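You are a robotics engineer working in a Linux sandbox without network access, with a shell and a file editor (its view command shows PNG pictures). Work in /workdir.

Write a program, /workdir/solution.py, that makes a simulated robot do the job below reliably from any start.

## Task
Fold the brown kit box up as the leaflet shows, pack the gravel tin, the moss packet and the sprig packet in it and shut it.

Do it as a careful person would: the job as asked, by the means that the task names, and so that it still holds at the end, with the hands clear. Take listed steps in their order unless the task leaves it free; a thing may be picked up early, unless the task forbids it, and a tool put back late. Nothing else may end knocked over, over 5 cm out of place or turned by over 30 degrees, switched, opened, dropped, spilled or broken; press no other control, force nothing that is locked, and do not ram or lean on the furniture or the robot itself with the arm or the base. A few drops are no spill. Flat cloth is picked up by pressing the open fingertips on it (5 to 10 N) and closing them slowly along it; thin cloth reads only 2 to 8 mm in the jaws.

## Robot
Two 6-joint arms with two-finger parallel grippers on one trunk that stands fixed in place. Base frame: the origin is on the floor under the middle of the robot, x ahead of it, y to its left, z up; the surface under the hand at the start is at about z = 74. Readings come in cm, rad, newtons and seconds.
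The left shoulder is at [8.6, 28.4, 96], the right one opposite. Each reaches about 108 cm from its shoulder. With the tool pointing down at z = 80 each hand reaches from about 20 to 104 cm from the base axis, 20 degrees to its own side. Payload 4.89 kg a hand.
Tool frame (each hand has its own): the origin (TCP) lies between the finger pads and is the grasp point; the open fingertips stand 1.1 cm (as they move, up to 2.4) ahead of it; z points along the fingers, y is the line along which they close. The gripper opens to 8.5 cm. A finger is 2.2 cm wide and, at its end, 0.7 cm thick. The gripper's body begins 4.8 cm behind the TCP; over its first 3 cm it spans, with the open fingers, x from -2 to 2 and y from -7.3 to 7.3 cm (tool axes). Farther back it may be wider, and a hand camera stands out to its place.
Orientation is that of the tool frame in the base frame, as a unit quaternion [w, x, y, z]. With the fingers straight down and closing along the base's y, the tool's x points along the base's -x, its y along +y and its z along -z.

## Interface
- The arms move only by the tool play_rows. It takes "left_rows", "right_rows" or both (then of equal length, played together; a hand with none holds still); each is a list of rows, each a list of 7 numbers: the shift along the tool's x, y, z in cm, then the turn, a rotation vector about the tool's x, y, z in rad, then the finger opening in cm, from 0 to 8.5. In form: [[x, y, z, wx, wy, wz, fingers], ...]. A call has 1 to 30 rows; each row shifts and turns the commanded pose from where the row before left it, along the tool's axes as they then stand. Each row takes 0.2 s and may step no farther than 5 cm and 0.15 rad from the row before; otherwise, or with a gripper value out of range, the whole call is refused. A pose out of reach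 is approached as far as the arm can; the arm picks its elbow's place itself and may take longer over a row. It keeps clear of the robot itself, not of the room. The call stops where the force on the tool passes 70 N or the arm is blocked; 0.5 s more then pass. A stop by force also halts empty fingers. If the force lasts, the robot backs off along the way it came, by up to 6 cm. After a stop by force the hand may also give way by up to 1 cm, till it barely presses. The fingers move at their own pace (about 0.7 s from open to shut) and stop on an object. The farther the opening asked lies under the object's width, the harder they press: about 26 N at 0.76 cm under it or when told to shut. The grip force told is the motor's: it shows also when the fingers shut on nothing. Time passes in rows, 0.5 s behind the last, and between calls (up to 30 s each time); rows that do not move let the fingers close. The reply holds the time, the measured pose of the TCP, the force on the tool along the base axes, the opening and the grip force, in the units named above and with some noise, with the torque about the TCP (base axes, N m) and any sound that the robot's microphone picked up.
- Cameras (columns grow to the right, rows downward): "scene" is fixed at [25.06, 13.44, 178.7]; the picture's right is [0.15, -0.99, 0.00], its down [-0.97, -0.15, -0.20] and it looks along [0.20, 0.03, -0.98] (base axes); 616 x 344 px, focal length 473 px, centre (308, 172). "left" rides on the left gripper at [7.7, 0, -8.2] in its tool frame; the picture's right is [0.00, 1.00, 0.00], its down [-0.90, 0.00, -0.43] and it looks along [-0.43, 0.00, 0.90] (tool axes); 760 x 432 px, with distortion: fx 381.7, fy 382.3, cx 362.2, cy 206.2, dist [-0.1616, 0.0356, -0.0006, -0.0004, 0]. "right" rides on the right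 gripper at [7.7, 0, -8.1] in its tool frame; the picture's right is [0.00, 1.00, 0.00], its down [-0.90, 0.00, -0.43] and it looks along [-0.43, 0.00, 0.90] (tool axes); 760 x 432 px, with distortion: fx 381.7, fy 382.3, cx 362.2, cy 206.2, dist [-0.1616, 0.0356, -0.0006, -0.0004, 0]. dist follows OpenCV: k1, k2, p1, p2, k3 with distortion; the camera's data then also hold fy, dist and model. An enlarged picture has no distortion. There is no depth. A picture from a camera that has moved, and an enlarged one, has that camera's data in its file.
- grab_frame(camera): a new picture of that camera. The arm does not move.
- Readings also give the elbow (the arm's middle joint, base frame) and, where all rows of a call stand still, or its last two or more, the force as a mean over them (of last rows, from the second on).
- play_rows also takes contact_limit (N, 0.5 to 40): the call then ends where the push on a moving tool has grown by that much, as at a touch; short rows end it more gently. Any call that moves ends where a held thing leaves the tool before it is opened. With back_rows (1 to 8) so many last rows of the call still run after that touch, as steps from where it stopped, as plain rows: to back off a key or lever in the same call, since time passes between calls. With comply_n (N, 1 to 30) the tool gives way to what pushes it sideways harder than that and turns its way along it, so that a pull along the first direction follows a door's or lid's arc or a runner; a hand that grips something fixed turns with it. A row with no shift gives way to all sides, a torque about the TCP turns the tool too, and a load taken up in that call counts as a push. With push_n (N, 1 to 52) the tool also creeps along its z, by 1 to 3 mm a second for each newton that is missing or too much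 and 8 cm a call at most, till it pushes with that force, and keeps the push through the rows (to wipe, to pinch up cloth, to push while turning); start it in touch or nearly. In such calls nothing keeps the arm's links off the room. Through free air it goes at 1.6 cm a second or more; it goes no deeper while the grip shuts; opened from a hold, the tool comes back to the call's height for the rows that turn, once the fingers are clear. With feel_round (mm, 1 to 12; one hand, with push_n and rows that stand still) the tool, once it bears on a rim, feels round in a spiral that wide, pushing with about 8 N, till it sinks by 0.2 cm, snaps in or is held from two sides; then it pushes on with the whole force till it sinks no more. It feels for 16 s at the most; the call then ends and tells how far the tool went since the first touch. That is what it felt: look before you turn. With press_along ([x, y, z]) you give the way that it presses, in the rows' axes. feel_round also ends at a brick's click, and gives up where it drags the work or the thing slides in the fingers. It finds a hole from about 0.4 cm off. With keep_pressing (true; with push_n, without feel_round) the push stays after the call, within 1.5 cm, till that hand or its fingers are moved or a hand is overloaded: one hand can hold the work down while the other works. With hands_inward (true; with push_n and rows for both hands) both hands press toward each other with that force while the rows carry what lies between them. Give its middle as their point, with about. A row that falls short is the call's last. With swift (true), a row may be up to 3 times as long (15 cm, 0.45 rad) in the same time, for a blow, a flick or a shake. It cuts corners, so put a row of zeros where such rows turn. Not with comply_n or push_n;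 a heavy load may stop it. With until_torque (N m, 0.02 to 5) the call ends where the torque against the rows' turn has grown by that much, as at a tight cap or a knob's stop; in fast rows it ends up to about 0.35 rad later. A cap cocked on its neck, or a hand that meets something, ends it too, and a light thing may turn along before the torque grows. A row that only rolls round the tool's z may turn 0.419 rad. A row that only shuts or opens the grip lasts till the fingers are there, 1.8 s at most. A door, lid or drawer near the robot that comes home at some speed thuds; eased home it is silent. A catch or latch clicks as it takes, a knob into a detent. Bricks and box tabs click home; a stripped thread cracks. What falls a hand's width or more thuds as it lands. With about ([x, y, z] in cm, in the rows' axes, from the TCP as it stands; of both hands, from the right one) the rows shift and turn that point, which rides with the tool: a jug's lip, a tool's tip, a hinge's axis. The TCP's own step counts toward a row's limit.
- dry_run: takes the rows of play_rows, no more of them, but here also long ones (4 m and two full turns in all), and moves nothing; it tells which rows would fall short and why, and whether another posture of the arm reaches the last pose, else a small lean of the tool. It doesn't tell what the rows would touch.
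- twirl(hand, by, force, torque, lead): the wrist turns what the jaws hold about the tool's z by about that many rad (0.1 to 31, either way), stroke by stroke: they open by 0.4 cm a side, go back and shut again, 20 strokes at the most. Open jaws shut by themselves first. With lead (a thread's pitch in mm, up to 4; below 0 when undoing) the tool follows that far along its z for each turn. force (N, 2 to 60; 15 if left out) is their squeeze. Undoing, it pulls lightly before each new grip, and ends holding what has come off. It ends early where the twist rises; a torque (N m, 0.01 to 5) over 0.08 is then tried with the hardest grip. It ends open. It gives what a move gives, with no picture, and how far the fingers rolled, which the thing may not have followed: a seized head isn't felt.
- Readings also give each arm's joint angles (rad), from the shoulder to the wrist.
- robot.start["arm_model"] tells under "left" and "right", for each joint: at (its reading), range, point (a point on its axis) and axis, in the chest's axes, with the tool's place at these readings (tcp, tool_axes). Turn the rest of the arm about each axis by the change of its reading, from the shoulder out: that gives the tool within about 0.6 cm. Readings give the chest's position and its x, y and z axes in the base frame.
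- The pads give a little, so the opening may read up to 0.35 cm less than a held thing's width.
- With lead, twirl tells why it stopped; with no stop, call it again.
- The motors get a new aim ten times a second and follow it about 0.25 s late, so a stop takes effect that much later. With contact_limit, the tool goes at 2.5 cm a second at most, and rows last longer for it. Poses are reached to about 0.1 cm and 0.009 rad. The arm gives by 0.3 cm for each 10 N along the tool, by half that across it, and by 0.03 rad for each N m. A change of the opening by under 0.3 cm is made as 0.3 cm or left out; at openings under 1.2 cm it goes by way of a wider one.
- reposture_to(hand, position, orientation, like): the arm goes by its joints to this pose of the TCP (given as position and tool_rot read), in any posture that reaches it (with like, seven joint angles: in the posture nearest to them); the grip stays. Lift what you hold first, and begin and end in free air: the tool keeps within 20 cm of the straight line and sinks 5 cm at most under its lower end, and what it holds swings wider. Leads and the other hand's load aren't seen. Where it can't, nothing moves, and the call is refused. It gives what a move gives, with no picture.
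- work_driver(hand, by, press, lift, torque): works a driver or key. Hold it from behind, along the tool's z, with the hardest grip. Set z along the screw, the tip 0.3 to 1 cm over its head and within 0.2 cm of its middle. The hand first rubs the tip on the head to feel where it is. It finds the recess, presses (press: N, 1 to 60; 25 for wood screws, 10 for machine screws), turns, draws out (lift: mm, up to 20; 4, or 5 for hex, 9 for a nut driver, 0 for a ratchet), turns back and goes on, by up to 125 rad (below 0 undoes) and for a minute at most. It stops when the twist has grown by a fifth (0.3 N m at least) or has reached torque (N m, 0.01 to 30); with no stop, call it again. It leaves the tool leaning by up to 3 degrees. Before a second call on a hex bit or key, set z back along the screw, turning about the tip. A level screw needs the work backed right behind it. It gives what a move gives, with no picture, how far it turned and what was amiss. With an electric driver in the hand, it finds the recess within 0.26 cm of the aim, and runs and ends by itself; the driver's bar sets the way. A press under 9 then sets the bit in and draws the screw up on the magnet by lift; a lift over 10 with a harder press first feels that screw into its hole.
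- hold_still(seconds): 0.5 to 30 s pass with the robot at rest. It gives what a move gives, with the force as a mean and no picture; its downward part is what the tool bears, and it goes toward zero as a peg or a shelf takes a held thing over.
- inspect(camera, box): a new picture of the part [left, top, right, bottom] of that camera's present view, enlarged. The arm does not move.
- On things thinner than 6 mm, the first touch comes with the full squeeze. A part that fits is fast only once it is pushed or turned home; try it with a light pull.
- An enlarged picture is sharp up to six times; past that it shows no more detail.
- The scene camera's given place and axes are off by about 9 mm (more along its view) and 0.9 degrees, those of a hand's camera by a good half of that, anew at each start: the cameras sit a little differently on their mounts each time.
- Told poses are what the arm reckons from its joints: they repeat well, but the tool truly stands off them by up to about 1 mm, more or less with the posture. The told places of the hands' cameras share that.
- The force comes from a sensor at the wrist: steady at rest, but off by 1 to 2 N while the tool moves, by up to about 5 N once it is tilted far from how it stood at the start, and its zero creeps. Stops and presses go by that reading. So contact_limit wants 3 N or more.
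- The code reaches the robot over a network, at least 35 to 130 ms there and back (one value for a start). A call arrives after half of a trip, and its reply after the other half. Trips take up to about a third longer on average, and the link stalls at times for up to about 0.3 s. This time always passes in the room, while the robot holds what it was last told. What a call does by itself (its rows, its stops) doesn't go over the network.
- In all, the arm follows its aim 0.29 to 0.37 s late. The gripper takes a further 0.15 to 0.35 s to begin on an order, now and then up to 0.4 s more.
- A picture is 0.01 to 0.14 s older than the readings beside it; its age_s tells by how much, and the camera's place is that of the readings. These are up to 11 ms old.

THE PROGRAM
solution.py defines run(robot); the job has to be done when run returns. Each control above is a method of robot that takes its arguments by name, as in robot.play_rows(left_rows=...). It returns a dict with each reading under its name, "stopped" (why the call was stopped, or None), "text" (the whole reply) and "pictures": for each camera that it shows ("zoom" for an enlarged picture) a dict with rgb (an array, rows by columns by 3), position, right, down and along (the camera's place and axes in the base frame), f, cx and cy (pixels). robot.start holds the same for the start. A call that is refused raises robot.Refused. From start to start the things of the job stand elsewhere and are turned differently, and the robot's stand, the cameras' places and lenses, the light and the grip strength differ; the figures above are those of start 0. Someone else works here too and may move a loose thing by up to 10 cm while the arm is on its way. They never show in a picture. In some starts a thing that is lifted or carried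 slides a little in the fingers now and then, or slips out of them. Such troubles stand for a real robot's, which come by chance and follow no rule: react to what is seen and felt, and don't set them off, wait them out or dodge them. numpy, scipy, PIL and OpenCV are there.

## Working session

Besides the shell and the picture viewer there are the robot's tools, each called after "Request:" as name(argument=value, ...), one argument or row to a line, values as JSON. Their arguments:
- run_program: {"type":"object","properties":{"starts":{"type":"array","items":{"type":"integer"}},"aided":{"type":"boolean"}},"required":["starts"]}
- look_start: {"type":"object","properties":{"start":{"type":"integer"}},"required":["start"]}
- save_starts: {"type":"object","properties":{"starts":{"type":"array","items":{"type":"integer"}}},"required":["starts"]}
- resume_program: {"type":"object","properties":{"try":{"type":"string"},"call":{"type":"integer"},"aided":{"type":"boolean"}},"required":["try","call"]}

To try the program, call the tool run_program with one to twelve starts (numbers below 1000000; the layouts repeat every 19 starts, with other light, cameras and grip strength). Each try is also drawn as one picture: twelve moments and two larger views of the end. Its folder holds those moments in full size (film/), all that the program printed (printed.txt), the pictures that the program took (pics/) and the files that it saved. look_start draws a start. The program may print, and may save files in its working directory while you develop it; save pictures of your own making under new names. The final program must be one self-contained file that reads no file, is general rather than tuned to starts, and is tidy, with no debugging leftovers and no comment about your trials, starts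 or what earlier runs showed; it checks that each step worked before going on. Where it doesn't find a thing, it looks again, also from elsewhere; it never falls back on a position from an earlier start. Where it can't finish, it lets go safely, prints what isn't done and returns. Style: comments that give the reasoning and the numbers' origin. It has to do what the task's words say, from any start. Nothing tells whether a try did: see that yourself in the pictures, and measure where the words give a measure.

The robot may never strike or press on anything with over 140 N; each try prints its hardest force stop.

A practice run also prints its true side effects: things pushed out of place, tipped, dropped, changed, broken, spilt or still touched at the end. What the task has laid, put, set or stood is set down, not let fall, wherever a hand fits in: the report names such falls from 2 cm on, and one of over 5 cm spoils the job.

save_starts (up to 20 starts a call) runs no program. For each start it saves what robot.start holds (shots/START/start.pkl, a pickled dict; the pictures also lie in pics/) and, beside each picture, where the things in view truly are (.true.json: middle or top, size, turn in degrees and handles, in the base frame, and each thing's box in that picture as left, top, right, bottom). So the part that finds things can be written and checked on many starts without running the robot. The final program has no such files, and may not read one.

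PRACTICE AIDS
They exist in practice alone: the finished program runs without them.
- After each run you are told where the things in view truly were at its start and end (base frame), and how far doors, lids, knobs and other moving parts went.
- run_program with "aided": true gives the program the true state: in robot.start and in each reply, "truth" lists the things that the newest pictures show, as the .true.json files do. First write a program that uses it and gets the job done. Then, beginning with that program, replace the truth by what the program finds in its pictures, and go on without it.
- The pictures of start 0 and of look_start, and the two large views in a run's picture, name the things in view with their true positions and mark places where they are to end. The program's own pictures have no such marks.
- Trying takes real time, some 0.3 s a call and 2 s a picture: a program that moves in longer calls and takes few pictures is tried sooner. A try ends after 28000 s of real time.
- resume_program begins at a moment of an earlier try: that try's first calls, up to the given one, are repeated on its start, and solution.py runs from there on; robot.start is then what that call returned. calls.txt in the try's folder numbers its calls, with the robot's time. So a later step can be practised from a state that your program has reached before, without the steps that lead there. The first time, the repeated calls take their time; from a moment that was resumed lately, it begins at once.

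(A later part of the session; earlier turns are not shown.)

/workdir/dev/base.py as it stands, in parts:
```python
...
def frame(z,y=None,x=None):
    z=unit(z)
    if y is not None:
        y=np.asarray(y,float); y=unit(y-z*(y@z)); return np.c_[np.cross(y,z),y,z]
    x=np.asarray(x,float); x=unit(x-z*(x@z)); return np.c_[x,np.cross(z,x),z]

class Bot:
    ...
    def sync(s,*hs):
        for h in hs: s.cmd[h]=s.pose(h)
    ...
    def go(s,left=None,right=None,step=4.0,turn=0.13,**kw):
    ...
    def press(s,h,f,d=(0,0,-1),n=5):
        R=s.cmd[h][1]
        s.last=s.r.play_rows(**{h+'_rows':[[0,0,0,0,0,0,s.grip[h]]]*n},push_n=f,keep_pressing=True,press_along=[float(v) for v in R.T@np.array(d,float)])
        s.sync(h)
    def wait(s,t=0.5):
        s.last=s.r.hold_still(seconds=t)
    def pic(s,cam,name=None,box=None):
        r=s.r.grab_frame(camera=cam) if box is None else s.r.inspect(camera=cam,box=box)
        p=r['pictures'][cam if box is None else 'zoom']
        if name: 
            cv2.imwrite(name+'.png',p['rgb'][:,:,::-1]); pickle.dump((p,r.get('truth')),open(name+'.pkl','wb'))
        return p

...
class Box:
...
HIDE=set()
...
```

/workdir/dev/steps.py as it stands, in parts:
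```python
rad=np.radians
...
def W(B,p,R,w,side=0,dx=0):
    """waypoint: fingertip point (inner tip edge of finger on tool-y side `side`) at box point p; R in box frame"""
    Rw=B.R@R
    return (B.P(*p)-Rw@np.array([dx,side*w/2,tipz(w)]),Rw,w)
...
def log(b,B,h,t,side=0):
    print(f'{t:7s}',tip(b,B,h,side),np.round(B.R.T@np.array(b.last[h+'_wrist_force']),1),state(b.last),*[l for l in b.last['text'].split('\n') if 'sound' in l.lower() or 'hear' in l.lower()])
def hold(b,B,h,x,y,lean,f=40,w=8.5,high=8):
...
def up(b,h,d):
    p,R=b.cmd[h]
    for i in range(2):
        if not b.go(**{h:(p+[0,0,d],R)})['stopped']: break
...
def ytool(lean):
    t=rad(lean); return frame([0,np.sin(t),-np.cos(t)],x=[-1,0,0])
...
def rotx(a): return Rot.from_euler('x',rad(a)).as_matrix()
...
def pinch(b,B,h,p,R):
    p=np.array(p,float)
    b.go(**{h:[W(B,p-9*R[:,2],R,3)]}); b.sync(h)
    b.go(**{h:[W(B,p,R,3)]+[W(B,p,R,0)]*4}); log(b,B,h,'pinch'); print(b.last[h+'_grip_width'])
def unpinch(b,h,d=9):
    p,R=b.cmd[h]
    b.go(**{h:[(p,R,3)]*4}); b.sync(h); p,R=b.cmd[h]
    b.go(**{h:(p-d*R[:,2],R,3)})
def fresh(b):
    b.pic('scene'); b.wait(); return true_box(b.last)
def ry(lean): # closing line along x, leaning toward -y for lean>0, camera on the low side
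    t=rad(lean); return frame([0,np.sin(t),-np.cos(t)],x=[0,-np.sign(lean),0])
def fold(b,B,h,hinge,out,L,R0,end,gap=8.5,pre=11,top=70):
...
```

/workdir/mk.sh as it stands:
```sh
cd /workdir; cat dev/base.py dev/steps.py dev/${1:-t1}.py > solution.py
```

```bash
cd /workdir; for r in 020 021 022 023 024 029 030 031 032; do echo "== $r"; sed -n '/^def run/,$p' runs/${r}_start0/solution.py; head -c 300 runs/${r}_start0/calls.txt | head -2; done 2>/dev/null | tail -120
```

```text
2 5.6 s play_rows
== 023
def run(robot):
    b=Bot(robot); b.pic('scene'); b.wait(); B=true_box(b.last); h='right'
    H=np.array([-9.65,0.15])
    def fw(a,r=9.7,gap=0):
        a=rad(a); n=np.array([-np.sin(a),-np.cos(a)])
        return pusher(B,0,H+r*np.array([-np.cos(a),np.sin(a)])+gap*n,n,35)
    R=fw(0)[1]; R=B.R.T@R
    b.go(right=[W(B,(0,-23,12),R,0),W(B,(0,-22.5,0.9),R,0),W(B,(0,-20,0.9),R,0)]); log(b,B,h,'under')
    for a in range(30,91,15):
        b.go(right=[fw(x) for x in (a-10,a-5,a)],step=1); log(b,B,h,f'fw{a}')
    b.pic('scene','s1'); b.pic('left','s1l')
    def iw(f,s=3.8,lean=0):
        f=rad(f); n=np.array([-np.cos(f),np.sin(f)])
        c=np.array([-9.65,5.46])+0.67*np.array([np.sin(f/2),np.cos(f/2)])+s*np.array([np.sin(f),np.cos(f)])
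        return pusher(B,0,c,n,lean)
    for f in range(15,166,15):
        b.go(right=[iw(x,lean=max(0,35-x/2)) for x in (f-10,f-5,f)],step=1); log(b,B,h,f'iw{f}')
        if f in (45,90,135,165): b.pic('left',f's2l{f:03d}')
1 3.9 s play_rows
2 5.6 s play_rows
== 024
def run(robot):
    b=Bot(robot); b.pic('scene'); b.wait(); B=true_box(b.last); h='right'
    up(b,'left',8)
    t=rad(30); R=frame([0,-np.sin(t),-np.cos(t)],x=[0,1,0]); sx=1
    b.go(left=[W(B,(sx*9.9,2,9),R,4),W(B,(sx*9.9,2,2.3),R,4),W(B,(sx*9.15,2,2.3),R,2.5)])
    b.go(left=W(B,(sx*9.15,2,2.3),R,0)); b.wait(1); log(b,B,'left','pinch')
    b.press('left',15); log(b,B,'left','press')
    b.pic('scene'); B=true_box(b.last)
    H=np.array([-9.65,0.15]); X=2
    def fw(a,r=9.7,gap=0):
        a=rad(a); n=np.array([-np.sin(a),-np.cos(a)])
        return pusher(B,X,H+r*np.array([-np.cos(a),np.sin(a)])+gap*n,n,35)
    R=fw(0)[1]; R=B.R.T@R
    b.go(right=[W(B,(X,-23,12),R,0),W(B,(X,-22.5,0.9),R,0),W(B,(X,-20,0.9),R,0)]); log(b,B,h,'under')
    b.go(right=[fw(x) for x in range(20,91,5)],step=1); log(b,B,h,f'fw90')
    def iw(f,s=3.8,lean=0):
        f=rad(f); n=np.array([-np.cos(f),np.sin(f)])
        c=np.array([-9.65,5.46])+0.67*np.array([np.sin(f/2),np.cos(f/2)])+s*np.array([np.sin(f),np.cos(f)])
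        return pusher(B,X,c,n,lean)
    for f in range(15,181,15):
        b.go(right=[iw(x,lean=max(0,35-x/2)) for x in (f-10,f-5,f)],step=1); log(b,B,h,f'iw{f}')
        if np.linalg.norm(b.last['right_wrist_force'])>30: break
    b.pic('scene','s1')
1 3.9 s play_rows
2 5.6 s play_rows
== 029
def run(robot):
    b=Bot(robot); b.grip['left']=0; b.pic('scene'); b.wait(); B=true_box(b.last); h='right'
    H=np.array([-9.65,0.15]); X=-1
    def fw(a,r=9.7):
        a=rad(a); n=np.array([-np.sin(a),-np.cos(a)])
        c=H+r*np.array([-np.cos(a),np.sin(a)])+0.15*n
        R=ytool(30); return W(B,(X,*(c-0.8*R[1:,1])),R,0)
    R=ytool(30)
    b.go(right=[W(B,(X,-22.5,12),R,0),W(B,(X,-22.3,0.8),R,0),W(B,(X,-20.2,0.8),R,0)]); log(b,B,h,'under')
    b.go(right=[fw(x) for x in range(15,91,5)],step=1); log(b,B,h,f'fw90')
    def iw(f):
        s=np.interp(f,(0,45,90,130,180),(3.6,3.4,3.6,4.0,3.0)); lean=np.interp(f,(0,90),(30,0))
        f=rad(f); n=np.array([-np.cos(f),np.sin(f)])
        c=np.array([-9.65,5.46])+0.67*np.array([np.sin(f/2),np.cos(f/2)])+s*np.array([np.sin(f),np.cos(f)])
        return ypush(B,X,c,n,lean)
    for f in range(20,181,20):
        b.go(right=[iw(x) for x in range(f-15,f+1,5)],step=1); log(b,B,h,f'iw{f}')
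    p=tip(b,B,h); R=ytool(0)
    for d in ((0,-0.3,0),(0,-0.3,-0.3),(0,-0.3,-0.6),(0,-0.3,-0.9),(0,-0.3,-1.2),(0,-0.3,-1.5)):
        b.go(right=W(B,p+d,R,0),step=0.1); log(b,B,h,str(d[1:]))
        if b.last['right_wrist_force'][2]>35: break
    b.go(right=W(B,p+(0,1,0),R,0),step=0.2); log(b,B,h,'back')
1 3.9 s play_rows
2 5.6 s play_rows
== 030
def run(robot):
    b=Bot(robot); b.grip['left']=0; b.grip['right']=0; b.pic('scene'); b.wait(); B=true_box(b.last); h='right'
    X=-1; R=ytool(0); log(b,B,h,'0')
    b.go(right=W(B,(X,-5.6,6.0),R,0),step=0.4); log(b,B,h,'flat'); b.pic('right','s0')
    for w in (1.4,2.8,4.0):
        b.go(right=W(B,(X,-6.0,6.0),R,w,1),step=0.3); log(b,B,h,f'w{w}',1)
    b.pic('right','s1')
    for z in (5.3,4.5,3.7,2.8,1.9):
        b.go(right=W(B,(X,-6.1,z),R,w,1),step=0.4); log(b,B,h,f'z{z}',1)
        b.pic('right',f's2{60-z*10:.0f}')
    for w,z in ((3,1.5),(2,1.3)):
        b.go(right=W(B,(X,-10,z),R,w,-1),step=0.3); log(b,B,h,f'w{w}',1)
    b.go(right=W(B,(X,-9.32,1.2),R,0),step=0.3); b.wait(1); log(b,B,h,'shut'); print(b.last['right_grip_width'])
    for z in (0.9,0.6,0.3):
        b.go(right=W(B,(X,-9.32,z),R,0),step=0.1); log(b,B,h,f'z{z}')
    b.pic('right','s3')
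1 3.9 s play_rows
2 5.6 s play_rows
== 031
def run(robot):
    b=Bot(robot); b.grip['left']=0; b.grip['right']=0; b.pic('scene'); b.wait(); B=true_box(b.last); h='right'
    X=-1; R=ytool(0); log(b,B,h,'0')
    b.cmd[h]=W(B,(X,-9.15,1.2),R,0)[:2]
    for z in (1.5,1.8,2.1,1.8,1.5,1.2,0.9,0.6):
        b.go(right=W(B,(X,-9.15,z),R,0),step=0.1); log(b,B,h,f'z{z}'); print(b.last['right_grip_width'],[l for l in b.last['text'].split('\n') if 'click' in l])
    b.pic('right','s3')
    b.go(right=[W(B,(X,-9.15,1.3),R,4)]*4); log(b,B,h,'open')
    b.go(right=W(B,(X,-9.15,10),R,4)); log(b,B,h,'up')
    b.pic('scene','s1'); b.pic('right','s2')
1 3.9 s play_rows
2 5.6 s play_rows
== 032
def run(robot):
    b=Bot(robot); b.grip['left']=0; b.pic('scene'); b.wait(); B=true_box(b.last); h='right'
    X=-1; R=ytool(0); log(b,B,h,'0')
    b.go(right=[W(B,(X,-8.9,8),R,0)]*5+[W(B,(X,-8.9,6.2),R,0)])
    for z in (5.8,5.5,5.2,4.9,4.6,4.3):
        b.go(right=W(B,(X,-8.9,z),R,0),step=0.1); log(b,B,h,f'z{z}'); print([l for l in b.last['text'].split('\n') if not l.startswith(('left','right','chest','time'))])
    b.wait(6)
    b.go(right=W(B,(X,-8.9,10),R,0)); log(b,B,h,'up')
    b.wait(5); log(b,B,h,'up')
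    b.go(left=[(*b.cmd['left'],4)]*4); up(b,'left',8)
    b.wait(5); log(b,B,h,'up')
    b.pic('scene','s1'); b.pic('right','s2')
1 3.9 s play_rows
2 5.6 s play_rows
```

```bash
cd /workdir; cat >> dev/steps.py <<'EOF'
def pl(B,H,r,a,lean):
    R=ry(-lean); t=rad(a); d=np.array([0,np.cos(t),np.sin(t)]); n=np.array([0,np.sin(t),-np.cos(t)])
    C=np.array([[u,0,0] for u in(-1.1,1.1)])@R.T
    s=-(C@n); k=np.exp(4*(s-s.max())); c=k@C/k.sum()
    return W(B,np.array(H)+(r-c@d)*d+(0.15+s.max())*n,R,0)
def straddle(B,eps,out,hy=10.65,w=7.0,rel=22):
    e=rad(eps); along=np.array([0,-np.cos(e),np.sin(e)]); m=np.array([0,np.sin(e),np.cos(e)])
    P2=np.array([0,hy,5.45])+(18.3+out-w*np.cos(rad(rel)))*along+0.15*m
    return W(B,P2,ytool(rel-eps),w,1)
EOF
cat > dev/t2.py <<'EOF'
def run(robot):
    HIDE.update('LFE RFE WT LS RS FW IW LBE RBE'.split())
    b=Bot(robot); B=fresh(b); V=frame([0,0,-1],x=[-1,0,0]); O=Box((0,0),0)
    b.grip['right']=5; up(b,'right',3); b.sync('right'); R=ry(25)
    b.go(right=W(B,(0,19.5,1.5),R,5))
    b.go(right=W(B,(0,19.5,-0.2),R,5),step=0.15,contact_limit=6); b.press('right',40)
    b.go(left=W(B,(0,40,16),V,3)); B=fresh(b)
    fold(b,B,'left',(0,33.25),(0,1),4.45,V,110,gap=3); B=fresh(b)
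    Y=frame([0,0,-1],x=[0,1,0])
    b.go(left=W(B,(5,31,12),Y,8.5))
    fold(b,B,'left',(8.67,28),(1,0),4.63,Y,160); B=fresh(b)
    fold(b,B,'left',(-8.67,28),(-1,0),4.63,Y,160); B=fresh(b)
    b.go(left=W(B,(0,45,20),V,8.5)); up(b,'right',12); B=fresh(b)
    b.go(right=[W(B,(0,5,14),V,3)])
    p=np.array([0,-9.32,2.4]); pinch(b,B,'right',p,V)
    piv=np.array([0,-9.8,0]); tl=lambda a:W(B,piv+rotx(a)@(p-piv),rotx(a)@V,0)
    L=ry(-45)
    def edge(a):
        E=np.array([0,9.65,0.15])+23.75*np.array([0,np.cos(rad(a)),np.sin(rad(a))])
        return W(B,E+1.1*L[:,0]+2.5*L[:,2],L,0)
    b.go(left=[W(B,(0,40,10),L,0),W(B,(0,37,2),L,0)])
    b.go(right=[tl(a) for a in range(2,13,2)],step=0.5)
    b.go(left=edge(9),step=1)
    b.go(left=[edge(10),edge(14),edge(18)],right=[tl(8),tl(4),tl(0)],step=1)
    b.go(left=[edge(a) for a in range(22,47,4)],step=2)
    b.go(left=[pl(B,(0,9.65,0.15),21,a,45) for a in range(50,96,5)],step=2); log(b,B,'left','95')
    unpinch(b,'right',5)
    b.go(right=[W(B,(0,-11,8),ry(40),0),W(B,(0,-8.5,7),ry(40),0)]); b.go(right=W(B,(0,-8.5,5),ry(40),0),step=0.15,contact_limit=3); b.press('right',10); log(b,B,'right','held')
    H=(0,9.65,5.45); lean=lambda a:np.interp(a,(100,180),(45,10))
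    b.go(left=[pl(B,H,15.2,x,lean(x)) for x in range(105,141,5)],step=1.5); log(b,B,'left','140')
    up(b,'right',0.6); b.sync('right'); b.go(right=W(B,(0,-22,12),ry(40),0))
    b.go(left=[pl(B,H,15.2,x,lean(x)) for x in (145,150,155,160,163)],step=1.5); b.wait(4); log(b,B,'left','163')
    b.go(left=[pl(B,H,15.2,x,lean(x)) for x in range(160,109,-10)],step=2); log(b,B,'left','free')
    b.go(left=[W(B,(0,16,16),ry(-30),8.5),W(B,(0,14,1.0),ry(-30),8.5),W(B,(0,11.35,1.0),ry(-30),8.5)]); log(b,B,'left','stop')
    b.go(right=[W(B,(0,-16,22),V,7),straddle(B,55,2.5)]); B=fresh(b)
    b.go(right=[straddle(B,e,2.5) for e in (50,45,40,35,30,24)],step=1.5); log(b,B,'right','e24',1)
    for o in (1.5,0.5,-0.5): b.go(right=straddle(B,24,o),step=0.5); log(b,B,'right',f'o{o}',-1)
    for e in (20,16,13,10): b.go(right=straddle(B,e,-0.5),step=0.5); log(b,B,'right',f'e{e}',-1)
    b.go(right=straddle(B,10,2.5),step=0.5); log(b,B,'right',f'out',-1)
    b.go(right=straddle(B,16,2.5),step=0.5); b.wait(3); log(b,B,'right',f'test',-1)
    for e in (6,3,0,-1): b.go(right=straddle(B,e,2.5),step=0.5); log(b,B,'right',f'e{e}',1)
    up(b,'right',10); log(b,B,'right','up'); b.go(left=[W(B,(0,15,3),ry(-30),8.5),W(B,(0,30,20),ry(-30),8.5)]); b.go(right=W(B,(0,-25,20),V,8.5))
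    for i in range(3): b.wait(30); log(b,B,'right','wait')
    b.pic('scene','s0')
EOF
sh mk.sh t2
```

```text
(no output)
```

Request:
resume_program(
  try="043_start0",
  call=240,
  aided=true,
)

```text
start 0: the program ran to its end; ended at 727 s after 94 calls; force stops 0; side effects: none; picture: runs/049_start0/film.png
truly, at the start (base frame, cm): brown kit box middle [42.5, 22.5, 74.1], turned -8.0 degrees; gravel tin middle [48.6, -15.0, 75.0], turned -128.0 degrees; brown kit box inside top [42.5, 22.7, 74.3], turned -8.0 degrees; moss packet middle [36.6, -18.9, 75.0], turned 28.0 degrees; sprig packet middle [67.0, -2.5, 75.0], turned -123.0 degrees; leaflet middle [77.9, 28.3, 87.3], turned -91.0 degrees; brown kit box right lid wing middle [56.8, 45.1, 74.1], turned to 0.0 degrees (shut 90.0, open 0.0); brown kit box right back ear middle [56.0, 32.9, 74.1], turned to 0.0 degrees (shut 90.0, open 0.0); brown kit box lid middle [46.0, 46.4, 74.1], turned to 0.0 degrees (shut 90.0, open 0.0); brown kit box back wall middle [44.3, 34.7, 74.1], turned to -0.0 degrees (shut 90.0, open 0.0); brown kit box right side middle [54.2, 20.8, 74.1], turned to 0.0 degrees (shut 90.0, open 0.0); brown kit box lid flap middle [47.7, 57.6, 74.1], turned to 0.0 degrees (shut 90.0, open 0.0); brown kit box right front ear middle [52.4, 8.6, 74.1], turned to -0.0 degrees (shut 90.0, open 0.0); brown kit box left lid wing middle [35.4, 48.3, 74.1], turned to 0.0 degrees (shut 90.0, open 0.0); brown kit box left back ear middle [32.6, 36.4, 74.1], turned to 0.0 degrees (shut 90.0, open 0.0); brown kit box inner wall middle [39.8, 4.4, 74.1], turned to -0.0 degrees (shut 90.0, open 0.0)
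truly, at the end (base frame, cm): brown kit box middle [42.2, -12.7, 74.1], turned 0.0 degrees; gravel tin middle [46.6, -14.9, 75.3], turned -128.0 degrees; brown kit box inside top [42.2, -12.5, 74.3], turned 0.0 degrees; moss packet middle [39.0, -15.3, 75.3], turned 0.0 degrees; sprig packet middle [42.2, -8.6, 75.3], turned 179.0 degrees; brown kit box lid flap middle [42.1, 2.7, 97.1], turned to 63.8 degrees (shut 90.0, open 0.0); brown kit box lid middle [42.2, 2.6, 86.8], turned to 34.2 degrees (shut 90.0, open 0.0); brown kit box right lid wing middle [50.8, 0.6, 87.6], turned to 91.2 degrees (shut 90.0, open 0.0); brown kit box left lid wing middle [33.5, 0.6, 87.6], turned to 89.9 degrees (shut 90.0, open 0.0); brown kit box wall top middle [42.2, -22.0, 79.5], turned to 89.2 degrees (shut 90.0, open 0.0); brown kit box front wall middle [42.2, -22.4, 76.8], turned to 89.5 degrees (shut 90.0, open 0.0); brown kit box inner wall middle [42.2, -21.6, 76.8], turned to 90.1 degrees (shut 90.0, open 0.0); brown kit box back wall middle [42.2, -1.1, 76.0], turned to 44.3 degrees (shut 90.0, open 0.0); brown kit box right back ear middle [48.4, -3.1, 76.8], turned to 85.9 degrees (shut 90.0, open 0.0); brown kit box left back ear middle [35.9, -3.2, 76.8], turned to 85.9 degrees (shut 90.0, open 0.0); brown kit box left side middle [33.0, -12.7, 76.8], turned to 89.2 degrees (shut 90.0, open 0.0)
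truly, parts that move: brown kit box right lid wing turns from 90 (shut) to 0 (open) degrees: 0 at the start, 0 to 155.2 on the way, 91.2 at the end; brown kit box right back ear turns from 90 (shut) to 0 (open) degrees: 0 at the start, 0 to 85.9 on the way, 85.9 at the end; brown kit box lid turns from 90 (shut) to 0 (open) degrees: 0 at the start, -1.4 to 72.8 on the way, 34.2 at the end; brown kit box back wall turns from 90 (shut) to 0 (open) degrees: -0 at the start, -0.2 to 90.5 on the way, 44.3 at the end; brown kit box right side turns from 90 (shut) to 0 (open) degrees: 0 at the start, 0 to 89.5 on the way, 89.2 at the end; brown kit box lid flap turns from 90 (shut) to 0 (open) degrees: 0 at the start, 0 to 109.8 on the way, 63.8 at the end; brown kit box right front ear turns from 90 (shut) to 0 (open) degrees: -0 at the start, -0 to -0 on the way, -0 at the end; brown kit box left lid wing turns from 90 (shut) to 0 (open) degrees: 0 at the start, 0 to 153 on the way, 89.9 at the end
2.2, -8.1, 74.2] 0 t0
0.97
95      [ 0.04  8.74 20.26] [ 0.1  2.9 -2. ] BW=89 LID=9 LW=90 RW=91 FL=63 | [42.2, -8.0, 74.1] 0 t0
held    [ 0.03 -8.53  6.29] [-0.3 -2.8  9.4] BW=89 LID=8 LW=90 RW=91 FL=63 | [42.2, -8.1, 74.1] 0 t0
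140     [-0.11 -1.11 14.92] [0.4 2.4 0.4] BW=90 LID=50 LW=90 RW=91 FL=63 | [42.2, -8.1, 74.1] 0 t0
163     [-0.13 -4.85 10.03] [0.2 1.8 1.3] BW=90 LID=73 LW=90 RW=91 FL=63 | [42.2, -8.0, 74.1] 0 t0
free    [-0.03  5.45 19.03] [ 0.4  2.1 -0.5] BW=66 LID=51 LW=90 RW=91 FL=63 | [42.2, -8.0, 74.1] 0 t0
stop    [-0.25 11.32  0.92] [ 0.2  1.6 -1.1] BW=55 LID=41 LW=90 RW=91 FL=63 | [42.3, -8.7, 74.1] 0 t0
e24     [ 0.04 -2.34 11.46] [-0.1 -0.1  0. ] BW=44 LID=29 LW=90 RW=91 FL=64 | [42.2, -12.7, 74.1] 0 t0
o1.5    [ 0.01 -8.46 11.31] [-0.3 -0.2 -0.4] BW=44 LID=29 LW=90 RW=91 FL=64 | [42.2, -12.7, 74.1] 0 t0
o0.5    [-0.03 -7.55 10.89] [-0.6 -0.5 -0.1] BW=44 LID=29 LW=90 RW=91 FL=64 | [42.2, -12.7, 74.1] 0 t0
o-0.5   [ 0.03 -6.6  10.45] [-0.9 -0.7 -0.3] BW=44 LID=29 LW=90 RW=91 FL=64 | [42.2, -12.7, 74.1] 0 t0
e20     [ 0.03 -6.96  9.24] [-0.3 -0.4  0.1] BW=44 LID=29 LW=90 RW=91 FL=64 | [42.2, -12.7, 74.1] 0 t0
e16     [-0.01 -7.14  8.06] [-0.3 -0.7 -0.1] BW=44 LID=29 LW=90 RW=91 FL=64 | [42.2, -12.7, 74.1] 0 t0
e13     [ 0.06 -7.29  7.03] [-0.1 -0.4 -0.3] BW=44 LID=29 LW=90 RW=91 FL=64 | [42.2, -12.7, 74.1] 0 t0
e10     [ 0.08 -7.3   6.13] [ 0.5 -0.4 -0.1] BW=44 LID=29 LW=90 RW=91 FL=64 | [42.2, -12.7, 74.1] 0 t0
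out     [  0.02 -10.32   6.66] [-0.1 -0.6 -0.2] BW=44 LID=29 LW=90 RW=91 FL=64 | [42.2, -12.7, 74.1] 0 t0
test    [  0.02 -10.1    8.84] [-0.1 -0.5 -0.4] BW=44 LID=29 LW=90 RW=91 FL=64 | [42.2, -12.7, 74.1] 0 t0
e6      [ 0.05 -3.6   7.13] [ 0.  -0.8 -0.2] BW=44 LID=29 LW=90 RW=91 FL=64 | [42.2, -12.7, 74.1] 0 t0
e3      [ 0.04 -3.73  6.36] [ 0.1 -0.9  0.3] BW=44 LID=29 LW=90 RW=91 FL=64 | [42.2, -12.7, 74.1] 0 t0
e0      [ 0.04 -3.72  5.68] [ 0.4 -1.   0.1] BW=44 LID=29 LW=90 RW=91 FL=64 | [42.2, -12.7, 74.1] 0 t0
e-1     [ 0.03 -3.72  5.36] [ 0.3 -0.9  0. ] BW=44 LID=29 LW=90 RW=91 FL=64 | [42.2, -12.7, 74.1] 0 t0
up      [ 0.02 -6.96 14.01] [ 0.2 -1.1  0. ] BW=44 LID=29 LW=90 RW=91 FL=64 | [42.2, -12.7, 74.1] 0 t0
wait    [ -0.02 -25.    19.97] [-0.5 -0.6 -0.2] BW=44 LID=34 LW=90 RW=91 FL=64 | [42.2, -12.7, 74.1] 0 t0
wait    [ -0.02 -25.    19.97] [-0.1 -0.8 -0.1] BW=44 LID=34 LW=90 RW=91 FL=64 | [42.2, -12.7, 74.1] 0 t0
wait    [ -0.02 -25.    19.97] [-0.4 -0.7 -0.2] BW=44 LID=34 LW=90 RW=91 FL=64 | [42.2, -12.7, 74.1] 0 t0
```

```bash
cd /workdir; sed -i "s/print(f'{t:7s}',tip/print(f\"{b.last['time_s']:.0f}\",f'{t:7s}',tip/" dev/steps.py; sed -n '280,312p' runs/049_start0/calls.txt | tr '\n' ';'
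```

```text
280 541.8 s hold_still;281 545.1 s play_rows;282 545.1 s grab_frame;283 546.1 s hold_still;284 549.4 s play_rows;285 550.4 s play_rows;286 551.4 s play_rows;287 551.5 s grab_frame;288 552.5 s hold_still;289 555.8 s play_rows;290 557.2 s play_rows;291 560.3 s play_rows;292 564.4 s play_rows;293 566.2 s play_rows;294 568.0 s play_rows;295 569.6 s play_rows;296 571.7 s play_rows;297 575.2 s play_rows;298 577.3 s play_rows;299 578.3 s play_rows;300 581.8 s play_rows;301 583.7 s play_rows;302 585.3 s play_rows;303 587.8 s play_rows;304 588.6 s play_rows;305 590.2 s play_rows;306 591.9 s play_rows;307 596.5 s hold_still;308 599.4 s play_rows;309 601.6 s play_rows;310 606.0 s play_rows;311 606.1 s grab_frame;312 607.1 s hold_still;
```

```bash
cd /workdir; cat > dev/t2.py <<'EOF'
def run(robot):
    HIDE.update('LFE RFE WT LS RS FW IW LBE RBE'.split())
    b=Bot(robot); B=fresh(b); V=frame([0,0,-1],x=[-1,0,0]); b.grip['left']=b.grip['right']=0
    H=(0,9.65,5.45)
    b.go(left=[pl(B,H,r,98,45) for r in (14,12,10)],step=1.5); log(b,B,'left','slid')
    unpinch(b,'right',5)
    b.go(right=[W(B,(0,-11,8),ry(40),0),W(B,(0,-8.5,7),ry(40),0)]); b.go(right=W(B,(0,-8.5,5),ry(40),0),step=0.15,contact_limit=3); b.press('right',10); log(b,B,'right','held')
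    b.go(left=[pl(B,H,10,x,45) for x in range(100,141,5)],step=1.5); b.wait(3); log(b,B,'left','140')
    up(b,'right',0.6); b.sync('right'); b.go(right=W(B,(0,-22,14),ry(40),0))
    b.go(left=[pl(B,H,r,x,45) for x,r in ((145,9.3),(150,8.6),(155,8))],step=1.5); b.wait(3); log(b,B,'left','155')
    b.go(right=[W(B,(0,-16,22),V,7),straddle(B,40,3,hy=9.65)])
    b.go(right=[straddle(B,e,3,hy=9.65) for e in (35,30,24)],step=1.5); log(b,B,'right','e24',1)
    b.go(left=[W(B,(0,7,14),ry(-45),0),W(B,(0,16,12),ry(-30),8.5),W(B,(0,14,1.0),ry(-30),8.5),W(B,(0,11.15,1.0),ry(-30),8.5)]); log(b,B,'left','stop')
    for o in (1.5,0.5,-0.5): b.go(right=straddle(B,24,o,10.35),step=0.5); log(b,B,'right',f'o{o}',-1)
    for e in (20,16,13,10): b.go(right=straddle(B,e,-0.5,10.35),step=0.5); log(b,B,'right',f'e{e}',-1)
    b.go(right=straddle(B,10,2.5),step=0.5); log(b,B,'right',f'out',-1)
    b.go(right=straddle(B,13,2.5),step=0.5); b.wait(3); log(b,B,'right',f'test',-1)
    for e in (6,3,0,-1): b.go(right=straddle(B,e,2.5),step=0.5); log(b,B,'right',f'e{e}',1)
    up(b,'right',10); log(b,B,'right','up'); b.go(left=[W(B,(0,15,3),ry(-30),8.5),W(B,(0,30,20),ry(-30),8.5)]); b.go(right=W(B,(0,-25,20),V,8.5))
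    for i in range(3): b.wait(30); log(b,B,'right','wait')
    b.pic('scene','s0')
EOF
sh mk.sh t2
```

```text
(no output)
```

Request:
resume_program(
  try="049_start0",
  call=297,
  aided=true,
)

```text
start 0: the program ran to its end; ended at 727 s after 38 calls; force stops 0; side effects: none; picture: runs/050_start0/film.png
truly, at the start (base frame, cm): brown kit box middle [42.5, 22.5, 74.1], turned -8.0 degrees; gravel tin middle [48.6, -15.0, 75.0], turned -128.0 degrees; brown kit box inside top [42.5, 22.7, 74.3], turned -8.0 degrees; moss packet middle [36.6, -18.9, 75.0], turned 28.0 degrees; sprig packet middle [67.0, -2.5, 75.0], turned -123.0 degrees; leaflet middle [77.9, 28.3, 87.3], turned -91.0 degrees; brown kit box right lid wing middle [56.8, 45.1, 74.1], turned to 0.0 degrees (shut 90.0, open 0.0); brown kit box right back ear middle [56.0, 32.9, 74.1], turned to 0.0 degrees (shut 90.0, open 0.0); brown kit box lid middle [46.0, 46.4, 74.1], turned to 0.0 degrees (shut 90.0, open 0.0); brown kit box back wall middle [44.3, 34.7, 74.1], turned to -0.0 degrees (shut 90.0, open 0.0); brown kit box right side middle [54.2, 20.8, 74.1], turned to 0.0 degrees (shut 90.0, open 0.0); brown kit box lid flap middle [47.7, 57.6, 74.1], turned to 0.0 degrees (shut 90.0, open 0.0); brown kit box right front ear middle [52.4, 8.6, 74.1], turned to -0.0 degrees (shut 90.0, open 0.0); brown kit box left lid wing middle [35.4, 48.3, 74.1], turned to 0.0 degrees (shut 90.0, open 0.0); brown kit box left back ear middle [32.6, 36.4, 74.1], turned to 0.0 degrees (shut 90.0, open 0.0); brown kit box inner wall middle [39.8, 4.4, 74.1], turned to -0.0 degrees (shut 90.0, open 0.0)
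truly, at the end (base frame, cm): brown kit box middle [42.2, -7.9, 74.1], turned 0.0 degrees; brown kit box wall top middle [42.2, -17.2, 79.5], turned to 89.2 degrees (shut 90.0, open 0.0); brown kit box front wall middle [42.2, -17.6, 76.8], turned to 89.5 degrees (shut 90.0, open 0.0); brown kit box inner wall middle [42.2, -16.9, 76.8], turned to 90.0 degrees (shut 90.0, open 0.0); brown kit box lid flap middle [42.2, -16.4, 77.2], turned to 87.1 degrees (shut 90.0, open 0.0); brown kit box back wall middle [42.2, 1.9, 76.8], turned to 87.6 degrees (shut 90.0, open 0.0); brown kit box lid middle [42.2, -7.2, 79.4], turned to 92.6 degrees (shut 90.0, open 0.0); brown kit box left lid wing middle [33.5, -7.5, 77.3], turned to 89.2 degrees (shut 90.0, open 0.0); brown kit box left side middle [33.0, -7.9, 76.8], turned to 89.3 degrees (shut 90.0, open 0.0); brown kit box right lid wing middle [50.9, -7.5, 77.3], turned to 90.3 degrees (shut 90.0, open 0.0); brown kit box right side middle [51.4, -7.9, 76.8], turned to 89.3 degrees (shut 90.0, open 0.0); glue middle [37.0, -64.5, 78.6], turned -90.0 degrees; leaflet middle [77.9, 28.3, 87.3], turned -91.0 degrees; tray middle [50.3, -69.0, 75.4], turned 0.0 degrees
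truly, parts that move: brown kit box right lid wing turns from 90 (shut) to 0 (open) degrees: 0 at the start, 0 to 155.2 on the way, 90.3 at the end; brown kit box right back ear turns from 90 (shut) to 0 (open) degrees: 0 at the start, 0 to 0 on the way, 0 at the end; brown kit box lid turns from 90 (shut) to 0 (open) degrees: 0 at the start, -1.4 to 92.6 on the way, 92.6 at the end; brown kit box back wall turns from 90 (shut) to 0 (open) degrees: -0 at the start, -0.2 to 90.5 on the way, 87.6 at the end; brown kit box right side turns from 90 (shut) to 0 (open) degrees: 0 at the start, 0 to 89.5 on the way, 89.3 at the end; brown kit box lid flap turns from 90 (shut) to 0 (open) degrees: 0 at the start, 0 to 109.8 on the way, 87.1 at the end; brown kit box right front ear turns from 90 (shut) to 0 (open) degrees: -0 at the start, -0 to -0 on the way, -0 at the end; brown kit box left lid wing turns from 90 (shut) to 0 (open) degrees: 0 at the start, 0 to 153 on the way, 89.2 at the end
578 slid    [-0.07  9.21 14.6 ] [-0.6  2.9 -0.6] BW=90 LID=7 LW=90 RW=91 FL=63 | [42.2, -8.0, 74.2] 0 t0
588 held    [-0.05 -8.48  6.29] [-1.  -1.3  9.5] BW=90 LID=7 LW=90 RW=91 FL=63 | [42.2, -8.2, 74.1] 0 t0
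594 140     [-0.11  1.95 12.38] [-0.1  2.7 -0.1] BW=90 LID=48 LW=90 RW=91 FL=63 | [42.2, -8.2, 74.1] 0 t0
601 155     [-0.1   1.88  9.76] [0.2 2.2 0.4] BW=90 LID=63 LW=90 RW=91 FL=63 | [42.2, -8.2, 74.1] 0 t0
607 e24     [-0.04 -3.79 11.61] [-0.7 -0.5  0.8] BW=90 LID=65 LW=90 RW=91 FL=63 | [42.2, -8.2, 74.1] 0 t0
610 stop    [-0.12 11.17  1.03] [-0.3  1.6 -0.1] BW=90 LID=65 LW=90 RW=91 FL=63 | [42.2, -8.2, 74.1] 0 t0
612 o1.5    [-0.06 -8.7  11.24] [-0.8 -1.4  0.3] BW=85 LID=70 LW=90 RW=91 FL=67 | [42.2, -8.1, 74.1] 0 t0
613 o0.5    [-0.08 -7.83 10.9 ] [-0.3 -2.4  1.4] BW=85 LID=71 LW=90 RW=91 FL=76 | [42.2, -7.7, 74.1] 0 t0
614 o-0.5   [-0.07 -6.97 10.48] [ 0.2 -3.2  1.6] BW=85 LID=71 LW=90 RW=91 FL=98 | [42.2, -7.7, 74.1] 0 t0
615 e20     [-0.03 -7.21  9.27] [-1.  -3.3  1.3] BW=86 LID=74 LW=89 RW=91 FL=100 | [42.2, -7.7, 74.1] 0 t0
616 e16     [-0.02 -7.47  8.  ] [-0.5 -3.1  1.2] BW=86 LID=78 LW=89 RW=90 FL=101 | [42.2, -7.7, 74.1] 0 t0
618 e13     [ 0.   -7.59  7.11] [-0.1 -2.9  0.3] BW=86 LID=80 LW=89 RW=90 FL=100 | [42.2, -7.6, 74.1] 0 t0
619 e10     [ 0.   -7.69  6.17] [ 0.1 -3.2  0.6] BW=87 LID=83 LW=89 RW=90 FL=100 | [42.2, -7.6, 74.1] 0 t0
620 out     [ -0.02 -10.22   6.69] [ 0.1 -0.6 -0.3] BW=87 LID=83 LW=89 RW=90 FL=92 | [42.2, -7.9, 74.1] 0 t0
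625 test    [ -0.06 -10.17   7.78] [ 0.2 -0.4 -0.5] BW=87 LID=83 LW=89 RW=90 FL=92 | [42.2, -7.9, 74.1] 0 t0
627 e6      [-0.   -3.52  7.16] [-0.1 -0.8  0.2] BW=87 LID=86 LW=89 RW=90 FL=91 | [42.2, -7.9, 74.1] 0 t0
628 e3      [ 0.01 -3.62  6.43] [ 0.1 -0.9  0.3] BW=87 LID=89 LW=89 RW=90 FL=90 | [42.2, -7.9, 74.1] 0 t0
629 e0      [-0.01 -3.65  5.66] [-0.2 -0.9  1.1] BW=88 LID=92 LW=89 RW=90 FL=88 | [42.2, -7.9, 74.1] 0 t0
630 e-1     [ 0.01 -3.7   5.46] [-0.1 -0.6  1.3] BW=88 LID=93 LW=89 RW=90 FL=87 | [42.2, -7.9, 74.1] 0 t0
631 up      [-0.07 -6.9  14.04] [ 0.5 -0.9 -0.5] BW=88 LID=93 LW=89 RW=90 FL=87 | [42.2, -7.9, 74.1] 0 t0
666 wait    [ -0.06 -24.98  20.06] [-0.3 -0.  -0.3] BW=88 LID=93 LW=89 RW=90 FL=87 | [42.2, -7.9, 74.1] 0 t0
696 wait    [ -0.06 -24.99  20.06] [-0.4 -0.2 -0.2] BW=88 LID=93 LW=89 RW=90 FL=87 | [42.2, -7.9, 74.1] 0 t0
727 wait    [ -0.06 -24.98  20.06] [-0.4 -0.6  0. ] BW=88 LID=93 LW=89 RW=90 FL=87 | [42.2, -7.9, 74.1] 0 t0
```

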